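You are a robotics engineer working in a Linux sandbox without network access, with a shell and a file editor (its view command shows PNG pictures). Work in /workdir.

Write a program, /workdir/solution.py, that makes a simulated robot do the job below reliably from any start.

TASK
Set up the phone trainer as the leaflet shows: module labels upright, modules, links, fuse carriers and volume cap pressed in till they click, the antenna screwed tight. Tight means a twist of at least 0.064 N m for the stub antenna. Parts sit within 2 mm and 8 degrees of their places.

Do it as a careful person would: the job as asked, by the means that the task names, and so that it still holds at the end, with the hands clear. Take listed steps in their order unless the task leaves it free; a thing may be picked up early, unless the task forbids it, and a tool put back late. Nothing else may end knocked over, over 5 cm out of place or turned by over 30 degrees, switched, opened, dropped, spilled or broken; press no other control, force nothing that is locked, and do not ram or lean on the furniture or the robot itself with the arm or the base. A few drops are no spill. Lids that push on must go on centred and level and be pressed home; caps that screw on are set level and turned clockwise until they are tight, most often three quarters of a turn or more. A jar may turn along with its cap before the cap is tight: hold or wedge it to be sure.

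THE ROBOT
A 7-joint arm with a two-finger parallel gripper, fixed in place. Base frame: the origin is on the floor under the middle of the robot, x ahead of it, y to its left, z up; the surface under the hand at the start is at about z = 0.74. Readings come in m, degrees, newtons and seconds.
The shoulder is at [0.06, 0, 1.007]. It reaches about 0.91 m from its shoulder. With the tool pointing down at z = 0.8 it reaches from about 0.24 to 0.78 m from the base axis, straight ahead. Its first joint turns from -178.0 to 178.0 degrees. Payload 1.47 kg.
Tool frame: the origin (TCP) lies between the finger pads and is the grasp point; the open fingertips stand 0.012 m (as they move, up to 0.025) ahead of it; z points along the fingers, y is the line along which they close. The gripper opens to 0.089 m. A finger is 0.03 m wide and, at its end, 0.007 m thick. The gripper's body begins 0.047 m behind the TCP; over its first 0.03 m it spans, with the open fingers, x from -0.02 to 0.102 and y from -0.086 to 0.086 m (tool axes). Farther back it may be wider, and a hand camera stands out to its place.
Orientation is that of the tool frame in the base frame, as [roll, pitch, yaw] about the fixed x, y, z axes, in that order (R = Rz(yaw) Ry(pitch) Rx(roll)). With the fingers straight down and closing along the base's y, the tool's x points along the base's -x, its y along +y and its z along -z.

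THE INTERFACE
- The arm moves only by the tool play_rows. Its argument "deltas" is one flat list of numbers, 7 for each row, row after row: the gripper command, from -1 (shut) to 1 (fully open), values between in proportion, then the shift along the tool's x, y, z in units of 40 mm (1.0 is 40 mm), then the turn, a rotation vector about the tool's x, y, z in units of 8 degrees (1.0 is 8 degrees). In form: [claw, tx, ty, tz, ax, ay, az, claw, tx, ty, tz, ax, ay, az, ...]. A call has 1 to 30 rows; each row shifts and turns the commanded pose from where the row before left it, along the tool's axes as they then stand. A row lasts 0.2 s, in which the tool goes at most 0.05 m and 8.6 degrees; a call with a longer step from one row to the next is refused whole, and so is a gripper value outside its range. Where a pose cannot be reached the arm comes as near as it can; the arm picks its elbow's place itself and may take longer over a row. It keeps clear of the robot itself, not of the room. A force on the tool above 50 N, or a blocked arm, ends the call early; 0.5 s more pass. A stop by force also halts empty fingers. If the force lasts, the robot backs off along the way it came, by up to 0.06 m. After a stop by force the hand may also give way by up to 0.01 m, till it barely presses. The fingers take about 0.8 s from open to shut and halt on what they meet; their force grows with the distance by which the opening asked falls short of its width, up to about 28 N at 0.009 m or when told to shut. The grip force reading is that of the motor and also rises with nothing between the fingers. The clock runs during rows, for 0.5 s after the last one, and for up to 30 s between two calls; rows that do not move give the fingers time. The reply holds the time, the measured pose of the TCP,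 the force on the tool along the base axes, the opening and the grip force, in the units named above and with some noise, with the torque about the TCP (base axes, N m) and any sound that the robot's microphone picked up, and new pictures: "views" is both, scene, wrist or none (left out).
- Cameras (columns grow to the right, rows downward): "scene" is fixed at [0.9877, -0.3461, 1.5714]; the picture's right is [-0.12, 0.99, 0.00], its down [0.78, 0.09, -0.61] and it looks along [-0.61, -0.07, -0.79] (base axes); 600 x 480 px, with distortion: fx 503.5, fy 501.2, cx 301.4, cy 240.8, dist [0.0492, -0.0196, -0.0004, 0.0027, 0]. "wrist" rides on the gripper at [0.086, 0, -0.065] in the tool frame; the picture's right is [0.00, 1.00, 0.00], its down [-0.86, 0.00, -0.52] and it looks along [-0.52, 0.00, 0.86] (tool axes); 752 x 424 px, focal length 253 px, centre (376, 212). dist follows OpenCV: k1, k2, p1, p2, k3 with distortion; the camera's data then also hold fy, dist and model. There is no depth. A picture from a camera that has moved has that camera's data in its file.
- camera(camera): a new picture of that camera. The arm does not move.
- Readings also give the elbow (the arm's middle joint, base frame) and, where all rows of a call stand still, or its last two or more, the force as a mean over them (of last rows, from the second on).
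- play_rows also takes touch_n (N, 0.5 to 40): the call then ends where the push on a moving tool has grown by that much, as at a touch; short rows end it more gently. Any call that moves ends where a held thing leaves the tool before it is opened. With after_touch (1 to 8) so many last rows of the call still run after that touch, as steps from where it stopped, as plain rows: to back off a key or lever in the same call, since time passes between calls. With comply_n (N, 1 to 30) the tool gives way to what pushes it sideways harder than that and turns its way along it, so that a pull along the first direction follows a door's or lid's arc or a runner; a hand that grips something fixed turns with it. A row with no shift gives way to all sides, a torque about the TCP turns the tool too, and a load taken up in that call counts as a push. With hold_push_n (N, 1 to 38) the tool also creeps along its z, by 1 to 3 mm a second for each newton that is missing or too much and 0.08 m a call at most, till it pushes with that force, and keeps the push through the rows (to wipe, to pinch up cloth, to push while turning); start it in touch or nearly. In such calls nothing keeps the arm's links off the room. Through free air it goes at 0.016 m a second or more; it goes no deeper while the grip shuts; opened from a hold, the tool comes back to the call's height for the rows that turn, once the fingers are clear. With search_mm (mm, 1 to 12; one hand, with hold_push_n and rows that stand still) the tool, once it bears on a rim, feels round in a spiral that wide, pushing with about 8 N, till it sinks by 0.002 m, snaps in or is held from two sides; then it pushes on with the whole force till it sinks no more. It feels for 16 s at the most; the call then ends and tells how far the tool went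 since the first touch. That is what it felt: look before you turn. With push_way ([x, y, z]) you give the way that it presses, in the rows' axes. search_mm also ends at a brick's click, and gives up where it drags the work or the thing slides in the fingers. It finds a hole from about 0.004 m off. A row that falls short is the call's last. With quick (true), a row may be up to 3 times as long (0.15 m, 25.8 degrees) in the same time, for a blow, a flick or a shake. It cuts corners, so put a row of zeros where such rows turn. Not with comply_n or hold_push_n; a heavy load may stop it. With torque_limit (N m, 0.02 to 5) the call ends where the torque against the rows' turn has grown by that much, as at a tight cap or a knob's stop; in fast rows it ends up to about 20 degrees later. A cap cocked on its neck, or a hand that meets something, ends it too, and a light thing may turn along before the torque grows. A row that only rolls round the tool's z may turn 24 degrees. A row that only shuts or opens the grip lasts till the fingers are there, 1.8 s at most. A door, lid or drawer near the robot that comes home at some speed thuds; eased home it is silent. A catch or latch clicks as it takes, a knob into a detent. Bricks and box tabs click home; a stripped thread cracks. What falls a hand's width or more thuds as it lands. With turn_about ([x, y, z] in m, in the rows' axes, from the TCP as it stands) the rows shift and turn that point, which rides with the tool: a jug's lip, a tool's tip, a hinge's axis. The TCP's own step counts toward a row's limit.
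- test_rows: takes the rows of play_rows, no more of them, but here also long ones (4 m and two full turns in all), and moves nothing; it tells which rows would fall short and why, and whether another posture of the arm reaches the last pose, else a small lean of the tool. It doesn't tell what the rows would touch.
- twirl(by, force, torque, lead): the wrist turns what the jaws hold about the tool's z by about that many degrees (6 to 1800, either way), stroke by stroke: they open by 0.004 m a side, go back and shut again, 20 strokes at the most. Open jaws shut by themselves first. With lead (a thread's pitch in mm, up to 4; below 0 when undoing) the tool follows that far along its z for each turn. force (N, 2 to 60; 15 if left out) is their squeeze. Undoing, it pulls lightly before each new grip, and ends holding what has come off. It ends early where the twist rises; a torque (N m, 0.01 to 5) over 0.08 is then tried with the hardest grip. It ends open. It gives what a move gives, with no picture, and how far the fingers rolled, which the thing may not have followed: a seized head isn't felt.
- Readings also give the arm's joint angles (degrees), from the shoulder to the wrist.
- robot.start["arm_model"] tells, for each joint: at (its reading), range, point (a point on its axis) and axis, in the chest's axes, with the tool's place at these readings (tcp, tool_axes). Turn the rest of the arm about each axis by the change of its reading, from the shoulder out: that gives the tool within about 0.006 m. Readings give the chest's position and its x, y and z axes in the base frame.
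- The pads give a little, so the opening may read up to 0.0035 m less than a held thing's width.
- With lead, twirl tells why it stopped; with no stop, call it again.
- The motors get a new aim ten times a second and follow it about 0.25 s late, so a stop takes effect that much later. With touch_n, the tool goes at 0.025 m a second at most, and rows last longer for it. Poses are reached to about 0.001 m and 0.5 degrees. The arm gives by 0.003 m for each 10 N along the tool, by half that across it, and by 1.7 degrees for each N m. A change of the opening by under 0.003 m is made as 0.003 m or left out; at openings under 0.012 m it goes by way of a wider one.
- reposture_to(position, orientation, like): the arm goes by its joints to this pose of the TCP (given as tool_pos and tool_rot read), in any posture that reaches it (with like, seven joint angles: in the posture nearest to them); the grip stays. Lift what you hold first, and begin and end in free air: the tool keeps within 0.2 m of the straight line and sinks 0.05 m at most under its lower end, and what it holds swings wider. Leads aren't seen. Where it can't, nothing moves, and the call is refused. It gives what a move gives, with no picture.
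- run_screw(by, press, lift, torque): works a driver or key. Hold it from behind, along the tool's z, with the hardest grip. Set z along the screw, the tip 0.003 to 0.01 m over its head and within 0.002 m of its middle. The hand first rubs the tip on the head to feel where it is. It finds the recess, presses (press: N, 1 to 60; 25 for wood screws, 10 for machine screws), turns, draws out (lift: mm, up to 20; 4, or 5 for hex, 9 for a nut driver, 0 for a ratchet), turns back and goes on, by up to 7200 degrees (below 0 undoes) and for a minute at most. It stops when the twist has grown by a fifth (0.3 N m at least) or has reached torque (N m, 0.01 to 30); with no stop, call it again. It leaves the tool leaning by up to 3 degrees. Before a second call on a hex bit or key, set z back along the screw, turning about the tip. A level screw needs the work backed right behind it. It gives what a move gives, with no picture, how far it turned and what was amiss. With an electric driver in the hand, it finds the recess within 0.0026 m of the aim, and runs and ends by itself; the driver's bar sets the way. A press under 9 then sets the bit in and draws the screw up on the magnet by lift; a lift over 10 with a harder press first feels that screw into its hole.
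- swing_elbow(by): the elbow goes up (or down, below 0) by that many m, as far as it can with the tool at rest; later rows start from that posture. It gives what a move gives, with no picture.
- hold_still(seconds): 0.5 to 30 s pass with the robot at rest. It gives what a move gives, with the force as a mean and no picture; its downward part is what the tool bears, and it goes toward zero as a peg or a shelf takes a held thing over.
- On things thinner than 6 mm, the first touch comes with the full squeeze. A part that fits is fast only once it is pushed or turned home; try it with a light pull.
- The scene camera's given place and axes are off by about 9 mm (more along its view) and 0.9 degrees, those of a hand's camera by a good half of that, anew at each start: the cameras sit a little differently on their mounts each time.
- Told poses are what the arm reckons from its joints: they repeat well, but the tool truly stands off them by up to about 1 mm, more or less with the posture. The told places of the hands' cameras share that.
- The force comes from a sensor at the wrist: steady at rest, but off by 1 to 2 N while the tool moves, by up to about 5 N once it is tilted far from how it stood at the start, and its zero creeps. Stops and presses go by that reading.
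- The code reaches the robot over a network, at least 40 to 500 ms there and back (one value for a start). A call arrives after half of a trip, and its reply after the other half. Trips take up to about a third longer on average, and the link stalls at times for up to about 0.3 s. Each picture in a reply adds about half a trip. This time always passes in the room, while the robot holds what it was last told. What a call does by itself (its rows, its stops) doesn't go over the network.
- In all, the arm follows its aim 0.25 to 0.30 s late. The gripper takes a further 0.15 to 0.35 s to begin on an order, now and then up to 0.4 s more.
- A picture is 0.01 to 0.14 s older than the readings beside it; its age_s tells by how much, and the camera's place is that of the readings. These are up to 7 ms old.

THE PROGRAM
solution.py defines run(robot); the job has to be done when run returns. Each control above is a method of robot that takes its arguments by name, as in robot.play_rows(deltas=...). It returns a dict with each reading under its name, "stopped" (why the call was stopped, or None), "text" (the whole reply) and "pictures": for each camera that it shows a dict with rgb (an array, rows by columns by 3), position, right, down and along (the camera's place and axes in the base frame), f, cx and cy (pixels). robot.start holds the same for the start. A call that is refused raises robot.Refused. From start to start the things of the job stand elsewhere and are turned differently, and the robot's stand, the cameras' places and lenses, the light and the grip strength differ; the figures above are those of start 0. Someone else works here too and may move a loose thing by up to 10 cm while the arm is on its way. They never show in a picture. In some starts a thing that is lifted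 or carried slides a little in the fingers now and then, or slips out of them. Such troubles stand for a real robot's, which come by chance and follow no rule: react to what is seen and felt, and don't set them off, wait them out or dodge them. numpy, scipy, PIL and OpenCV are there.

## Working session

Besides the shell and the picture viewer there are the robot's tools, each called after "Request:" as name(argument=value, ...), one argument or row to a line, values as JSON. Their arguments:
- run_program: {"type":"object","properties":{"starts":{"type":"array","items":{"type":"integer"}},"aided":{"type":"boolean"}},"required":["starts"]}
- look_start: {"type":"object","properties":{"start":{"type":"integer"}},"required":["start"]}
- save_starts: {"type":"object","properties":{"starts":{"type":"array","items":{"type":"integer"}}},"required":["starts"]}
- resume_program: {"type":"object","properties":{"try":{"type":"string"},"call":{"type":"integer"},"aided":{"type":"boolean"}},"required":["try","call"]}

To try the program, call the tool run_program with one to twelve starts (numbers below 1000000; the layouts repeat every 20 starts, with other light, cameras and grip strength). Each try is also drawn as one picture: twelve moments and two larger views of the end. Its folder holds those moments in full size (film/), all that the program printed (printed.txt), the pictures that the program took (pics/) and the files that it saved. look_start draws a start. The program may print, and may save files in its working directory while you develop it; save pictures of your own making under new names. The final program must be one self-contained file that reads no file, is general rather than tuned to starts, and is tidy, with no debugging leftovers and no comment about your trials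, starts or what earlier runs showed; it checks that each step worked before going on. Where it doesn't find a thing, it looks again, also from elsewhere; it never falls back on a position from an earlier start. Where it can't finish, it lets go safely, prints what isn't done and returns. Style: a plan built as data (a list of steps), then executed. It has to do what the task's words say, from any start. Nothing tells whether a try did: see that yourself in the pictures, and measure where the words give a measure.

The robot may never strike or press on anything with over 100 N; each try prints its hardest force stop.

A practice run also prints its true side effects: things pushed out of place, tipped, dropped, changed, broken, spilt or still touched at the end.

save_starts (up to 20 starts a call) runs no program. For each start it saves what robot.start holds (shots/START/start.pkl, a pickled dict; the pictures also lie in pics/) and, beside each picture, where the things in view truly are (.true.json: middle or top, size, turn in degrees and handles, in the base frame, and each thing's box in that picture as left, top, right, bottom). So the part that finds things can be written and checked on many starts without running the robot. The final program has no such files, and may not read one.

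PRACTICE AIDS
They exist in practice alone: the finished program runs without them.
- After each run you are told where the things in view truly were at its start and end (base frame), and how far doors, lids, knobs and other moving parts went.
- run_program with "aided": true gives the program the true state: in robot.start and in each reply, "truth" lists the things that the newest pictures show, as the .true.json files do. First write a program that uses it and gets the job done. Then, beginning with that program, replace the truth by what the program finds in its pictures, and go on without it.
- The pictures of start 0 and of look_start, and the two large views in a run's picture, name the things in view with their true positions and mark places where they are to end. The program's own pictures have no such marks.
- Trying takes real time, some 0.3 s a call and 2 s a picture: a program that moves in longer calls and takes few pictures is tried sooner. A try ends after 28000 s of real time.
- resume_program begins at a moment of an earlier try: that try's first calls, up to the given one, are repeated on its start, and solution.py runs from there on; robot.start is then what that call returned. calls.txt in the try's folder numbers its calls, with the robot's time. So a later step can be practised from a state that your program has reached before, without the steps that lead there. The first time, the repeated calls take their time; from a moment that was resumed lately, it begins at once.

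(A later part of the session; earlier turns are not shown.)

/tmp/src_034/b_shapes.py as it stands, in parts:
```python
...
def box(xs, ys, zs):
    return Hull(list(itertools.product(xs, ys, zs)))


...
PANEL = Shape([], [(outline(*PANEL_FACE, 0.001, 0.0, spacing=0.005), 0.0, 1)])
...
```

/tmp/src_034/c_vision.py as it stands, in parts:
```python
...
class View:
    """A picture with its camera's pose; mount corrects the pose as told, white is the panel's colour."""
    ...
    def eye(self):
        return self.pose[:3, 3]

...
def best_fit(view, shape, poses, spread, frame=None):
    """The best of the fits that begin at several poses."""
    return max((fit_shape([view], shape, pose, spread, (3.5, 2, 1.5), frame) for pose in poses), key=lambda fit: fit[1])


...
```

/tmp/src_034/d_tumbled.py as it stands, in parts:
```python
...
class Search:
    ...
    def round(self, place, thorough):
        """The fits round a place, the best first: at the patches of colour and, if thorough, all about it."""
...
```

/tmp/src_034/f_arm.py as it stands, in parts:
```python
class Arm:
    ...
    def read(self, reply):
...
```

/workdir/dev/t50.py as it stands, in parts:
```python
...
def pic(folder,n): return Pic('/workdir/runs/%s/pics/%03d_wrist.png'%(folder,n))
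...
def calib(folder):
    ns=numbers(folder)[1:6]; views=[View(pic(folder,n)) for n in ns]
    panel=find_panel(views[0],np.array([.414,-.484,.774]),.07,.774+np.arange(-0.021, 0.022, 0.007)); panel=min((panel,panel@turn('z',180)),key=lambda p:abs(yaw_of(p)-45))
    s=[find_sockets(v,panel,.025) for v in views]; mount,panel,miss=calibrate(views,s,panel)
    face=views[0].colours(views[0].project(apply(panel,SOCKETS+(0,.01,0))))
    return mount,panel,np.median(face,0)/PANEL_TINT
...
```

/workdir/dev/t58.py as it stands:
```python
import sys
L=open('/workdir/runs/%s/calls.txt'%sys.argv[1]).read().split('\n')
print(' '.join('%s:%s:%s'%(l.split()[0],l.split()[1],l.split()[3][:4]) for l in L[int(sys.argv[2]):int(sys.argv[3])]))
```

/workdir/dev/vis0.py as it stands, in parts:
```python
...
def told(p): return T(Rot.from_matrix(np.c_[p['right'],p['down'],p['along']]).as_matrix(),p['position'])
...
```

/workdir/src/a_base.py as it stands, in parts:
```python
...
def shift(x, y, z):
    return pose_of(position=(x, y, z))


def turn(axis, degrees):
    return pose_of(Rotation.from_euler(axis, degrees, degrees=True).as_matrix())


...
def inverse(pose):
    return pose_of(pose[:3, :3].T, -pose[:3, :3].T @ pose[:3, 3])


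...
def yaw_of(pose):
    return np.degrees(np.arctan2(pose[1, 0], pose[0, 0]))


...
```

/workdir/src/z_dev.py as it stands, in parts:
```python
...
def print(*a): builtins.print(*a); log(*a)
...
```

View /workdir/dev/a.png

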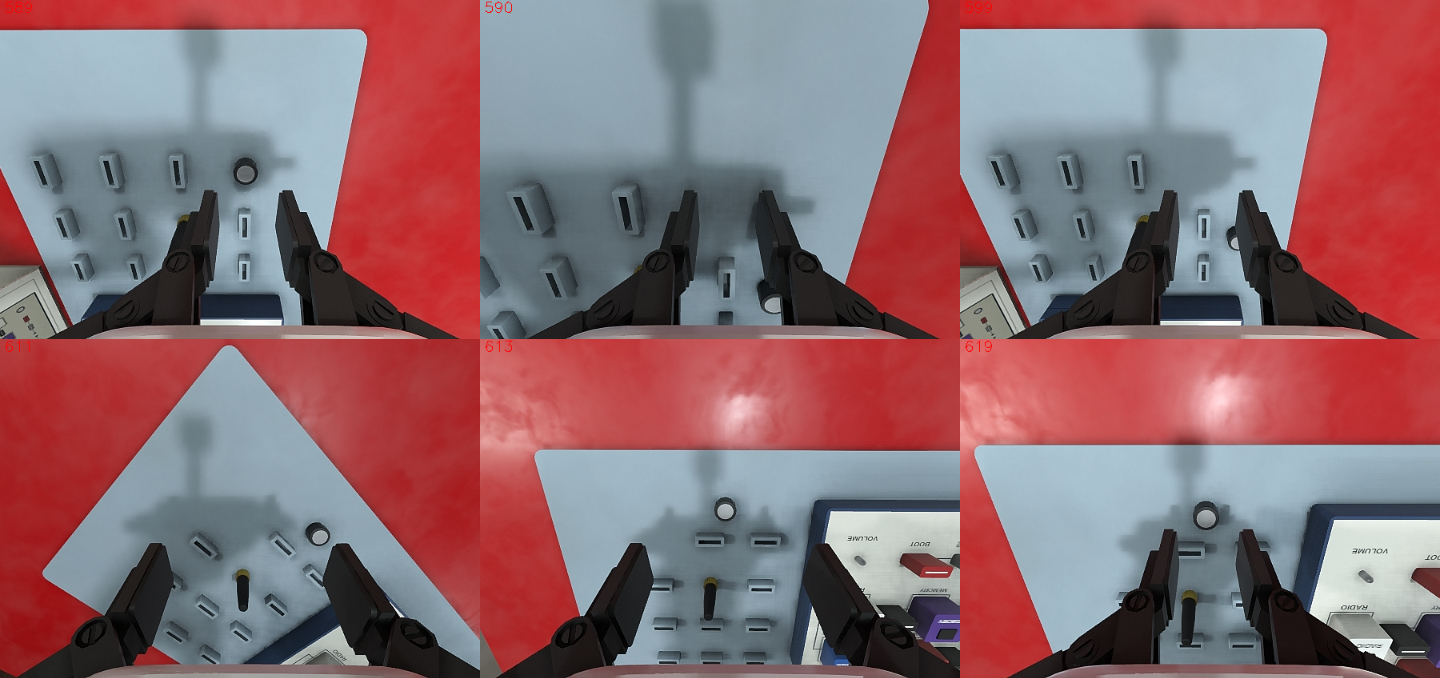

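```bash
cd /workdir && cat > dev/t64.py <<'E'
__name__='x'
exec(open('/workdir/dev/t50.py').read())
folder='037_start71'; mount,panel,white=calib(folder)
for n in (497,498,532,533,564,566,598,599,631,632,649,650,664):
    v=View(pic(folder,n),mount,white); v.blockers=[(box(*l),v.told@inverse(np.eye(4))) for l in []]
    p,sup=best_fit(v,PANEL,[panel@shift(x,y,0)@turn('z',t) for x in (-.003,0,.003) for y in (-.004,0,.004) for t in (0,1.3)],(0.003,0.003,0.0003,0.1,0.1,1))
    d=inverse(panel)@p; print(n,(d[:2,3]*1e3).round(1),round(yaw_of(d),1),round(sup,2))
E
python dev/t64.py; python dev/t58.py 037_start71 545 603
```

```text
497 [-0.3  0.3] -0.1 0.76
498 [-0.4  0.4] 0.0 0.59
532 [-0.5  0.3] -0.2 0.73
533 [-0.5 -0. ] -0.1 0.56
564 [-0.8  0.6] -0.1 0.93
566 [-0.6  0.7] -0.0 0.59
598 [-0.5  0.2] -0.1 0.69
599 [0.1 0.3] -0.1 0.48
631 [-0.1 -0. ] -0.2 0.84
632 [-0.2 -0. ] -0.1 0.76
649 [0.1 0.5] -0.1 0.72
650 [0.2 0.2] -0.1 0.84
664 [0.4 4.3] 1.2 0.92
546:1069.0:play 547:1070.5:play 548:1072.1:play 549:1073.7:play 550:1075.4:play 551:1077.4:play 552:1078.8:play 553:1080.2:play 554:1082.1:play 555:1083.9:play 556:1085.5:play 557:1087.0:play 558:1088.5:play 559:1090.0:play 560:1091.5:play 561:1093.0:play 562:1094.5:play 563:1096.0:play 564:1098.0:play 565:1099.4:play 566:1101.1:repo 567:1103.3:play 568:1107.2:play 569:1109.3:play 570:1111.3:play 571:1113.5:repo 572:1115.4:play 573:1118.2:play 574:1120.9:play 575:1122.4:play 576:1124.0:play 577:1125.6:play 578:1127.0:play 579:1128.6:play 580:1130.2:play 581:1131.9:play 582:1133.9:play 583:1135.4:play 584:1137.2:repo 585:1139.1:play 586:1142.0:play 587:1144.3:play 588:1146.3:play 589:1148.2:repo 590:1149.3:play 591:1152.4:play 592:1154.7:play 593:1172.4:play 594:1213.1:twir 595:1255.9:twir 596:1258.4:play 597:1260.3:play 598:1262.1:play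 599:1264.0:play 600:1265.4:play 601:1266.8:play 602:1269.0:repo 603:1270.1:play
```

```bash
cd /workdir && for f in runs/037_*; do echo -n "${f#runs/037_start}: "; awk '{d=$2-t; t=$2; if($4=="twirl"){printf "(prev %.0f) twirl %.0f s; ",p,d}; p=d}' $f/calls.txt; echo; done; for f in 036_start69 036_start61 035_start66; do grep -B4 -A6 " twir " runs/$f/notes.txt | sed 's/J \[[^]]*\]//' | cut -c1-330; echo; done
```

```text
70: (prev 2) twirl 41 s; (prev 41) twirl 36 s; 
71: (prev 18) twirl 41 s; (prev 41) twirl 43 s; 
72: (prev 2) twirl 41 s; (prev 41) twirl 36 s; 
73: (prev 2) twirl 41 s; (prev 41) twirl 36 s; 
74: (prev 5) twirl 41 s; (prev 41) twirl 36 s; 
75: (prev 2) twirl 40 s; (prev 40) twirl 42 s; 
76: (prev 2) twirl 42 s; (prev 42) twirl 36 s; 
77: (prev 2) twirl 41 s; (prev 41) twirl 44 s; 
78: (prev 2) twirl 41 s; (prev 41) twirl 36 s; 
79: (prev 2) twirl 41 s; (prev 41) twirl 44 s; 
80: (prev 2) twirl 41 s; (prev 41) twirl 36 s; 
81: (prev 2) twirl 41 s; (prev 41) twirl 44 s; 
#596 play t1260 [147.6  97.7  67.1] F [-0.4 -0.2  1.5] w 0.0112  touch_n TOUCH
   . inserted [ 0.86  0.01  8.47 -1.59  3.26  4.99]
#597 play t1269 [145.3  96.9  62.2] F [ 0.  -0.4  4.3] w 0.0112  search_mm the tool went since the first touch: [-0.0012, -0.0021, -0.0048] stopped in row 5: it sank and bears again, or is held from two sides; the commanded pose is now the measured one
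   . home antenna False [-1.64 -0.39  3.57  7.13  6.8  -0.23]
#598 twir t1310 [145.5  97.4  60.9] F [-0.4 -0.5  0.4] w 0.0177  fingers rolled: 720.0 strokes: 5
#599 twir t1347 [146.   98.2  59.5] F [-0.6 -0.3  0.4] w 0.0177  fingers rolled: 347.0 strokes: 5 stopped: the twist at the wrist rose to the torque asked for
#600 play t1349 [146.   98.2  59.4] F [-0.6 -0.4  0.4] w 0.0112 
#601 play t1351 [146.   98.2  59.4] F [-0.6 -0.4  0.5] w 0.0112 
#602 play t1352 [146.1  98.1  59.4] F [-0.4 -0.7  0.7] w 0.0112 
   . twist [0.05 0.05 0.1 ] -80.0
#603 play t1354 [146.1  98.1  59.4] F [-0.4 -0.8  0.7] w 0.0257 
#604 play t1356 [146.   98.2  93.7] F [-0.9 -1.2  0.7] w 0.0257 

   . panel [ 0.15 -0.15  0.61 -0.23  0.68  0.11] 1.0 2
#631 play t1140 [145.7  95.8  62.7] F [0.8 0.1 0.1] w 0.0112  touch_n TOUCH
   . inserted [-0.46 -0.95  3.98 -0.7  -0.01  0.07]
   . home antenna False [-0.46 -0.95  3.98 -0.7  -0.01  0.07]
#632 twir t1181 [145.5  95.5  60.9] F [ 0.6  0.2 -0.3] w 0.0177  fingers rolled: 720.0 strokes: 5
#633 twir t1218 [145.6  95.1  59.9] F [ 0.6  0.  -0.1] w 0.0167  fingers rolled: 355.0 strokes: 5 stopped: the twist at the wrist rose to the torque asked for
#634 play t1219 [145.6  95.1  59.9] F [ 0.6 -0.  -0.1] w 0.0112 
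#635 play t1221 [145.6  95.1  59.9] F [ 0.6 -0.1 -0.1] w 0.0112 
#636 play t1222 [145.6  95.1  59.9] F [ 0.3  0.1 -0.1] w 0.0112 
   . twist [ 0.   -0.06  0.14] -94.1
#637 play t1224 [145.6  95.1  59.9] F [ 0.5  0.1 -0.1] w 0.026 
#638 play t1225 [145.4  95.9  93.1] F [ 1.   0.3 -0.5] w 0.026 

   . held [-0.07  0.06  0.08] 0.75 or [-0.28  0.08 -0.18  0.87 -1.35 -0.01] 0.75 0.0112
   . panel [-0.07 -0.08  0.25  0.18 -1.29  0.35] 0.98 0
#610 play t1149 [145.   80.5  63.3] F [-0.1 -0.1  0.8] w 0.0112  touch_n TOUCH
   . inserted [ 0.36 -0.18  3.92  2.34 -1.14  7.76]
#611 twir t1190 [144.6  80.5  61.6] F [-0.3  0.3 -0. ] w 0.0177  fingers rolled: 720.0 strokes: 5
#612 twir t1234 [144.5  80.5  60.8] F [-0.4  0.1 -0. ] w 0.0167  fingers rolled: 331.0 strokes: 6 stopped: the twist at the wrist rose to the torque asked for
#613 play t1236 [144.5  80.5  60.7] F [-0.4  0.1  0. ] w 0.0112 
#614 play t1238 [144.5  80.5  60.7] F [-0.3  0.1  0. ] w 0.0112 
#615 play t1239 [144.5  80.5  60.7] F [-0.6 -0.   0.1] w 0.0112 
   . twist [0.02 0.06 0.16] -75.9
#616 play t1241 [144.5  80.5  60.7] F [-0.4 -0.1  0.1] w 0.0256 
#617 play t1243 [144.7  81.2  94.1] F [-0.2  0.4 -0.2] w 0.0256 
```

```bash
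cd /workdir && python - <<'E'
import cv2,numpy as np,glob,os
ims=[]
for s in (71,70,72,73):
    ps=sorted(glob.glob('/workdir/runs/037_start%d/pics/*wrist.png'%s),key=lambda s:int(os.path.basename(s).split('_')[0]))
    a=cv2.imread(ps[-2])[170:330,296:456]; b=cv2.imread(ps[-1])[225:305,190:270]
    ims.append(np.vstack([cv2.resize(a,(400,400),interpolation=cv2.INTER_CUBIC),cv2.resize(b,(400,400),interpolation=cv2.INTER_CUBIC)]))
cv2.imwrite('/workdir/dev/a.png',np.hstack(ims))
E
```

```text
(no output)
```

View /workdir/dev/a.png

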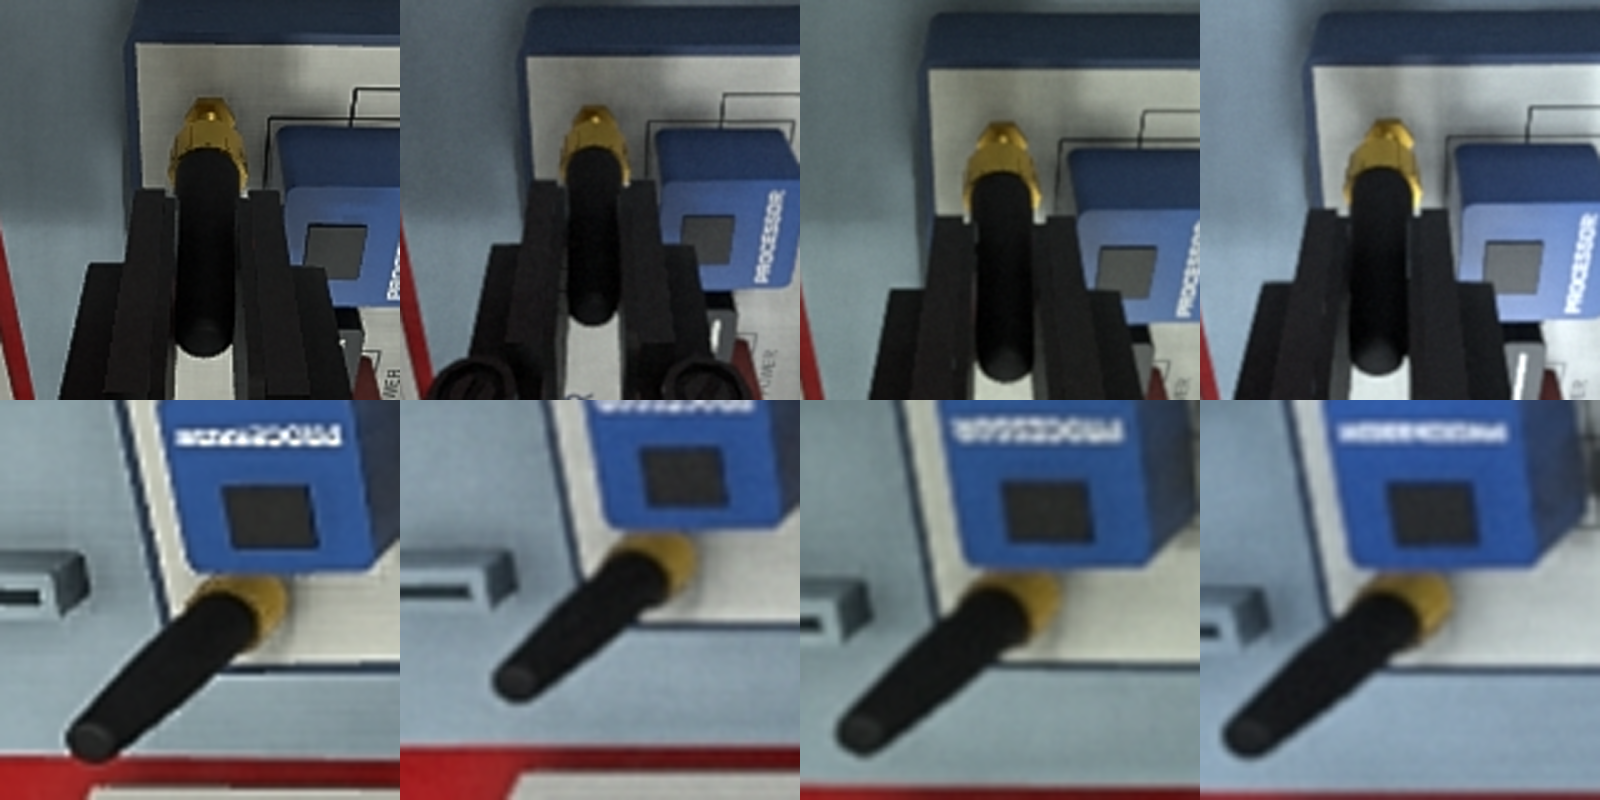

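```bash
cd /workdir && cmp solution.py runs/037_start81/solution.py && echo "same as last tried"; grep -nE "^(import|from) " solution.py; grep -niE "truth|debug|todo|trial|note\(|pickle|imwrite|[^_a-z]open\(" solution.py; python - <<'E'
import ast,re
s=open('solution.py').read(); t=ast.parse(s)
names=[n.name for n in ast.walk(t) if isinstance(n,(ast.FunctionDef,ast.ClassDef))]+[x.id for n in t.body if isinstance(n,ast.Assign) for g in n.targets for x in ast.walk(g) if isinstance(x,ast.Name)]
print('unused:',[n for n in names if len(re.findall(r'\b'+n+r'\b',s))<2 and not n.startswith('__')])
E
```

```text
same as last tried
12:import contextlib
13:import itertools
14:from collections import namedtuple
16:import cv2
17:import numpy as np
18:from scipy.optimize import least_squares
19:from scipy.spatial import ConvexHull
20:from scipy.spatial.transform import Rotation
unused: ['run']
```

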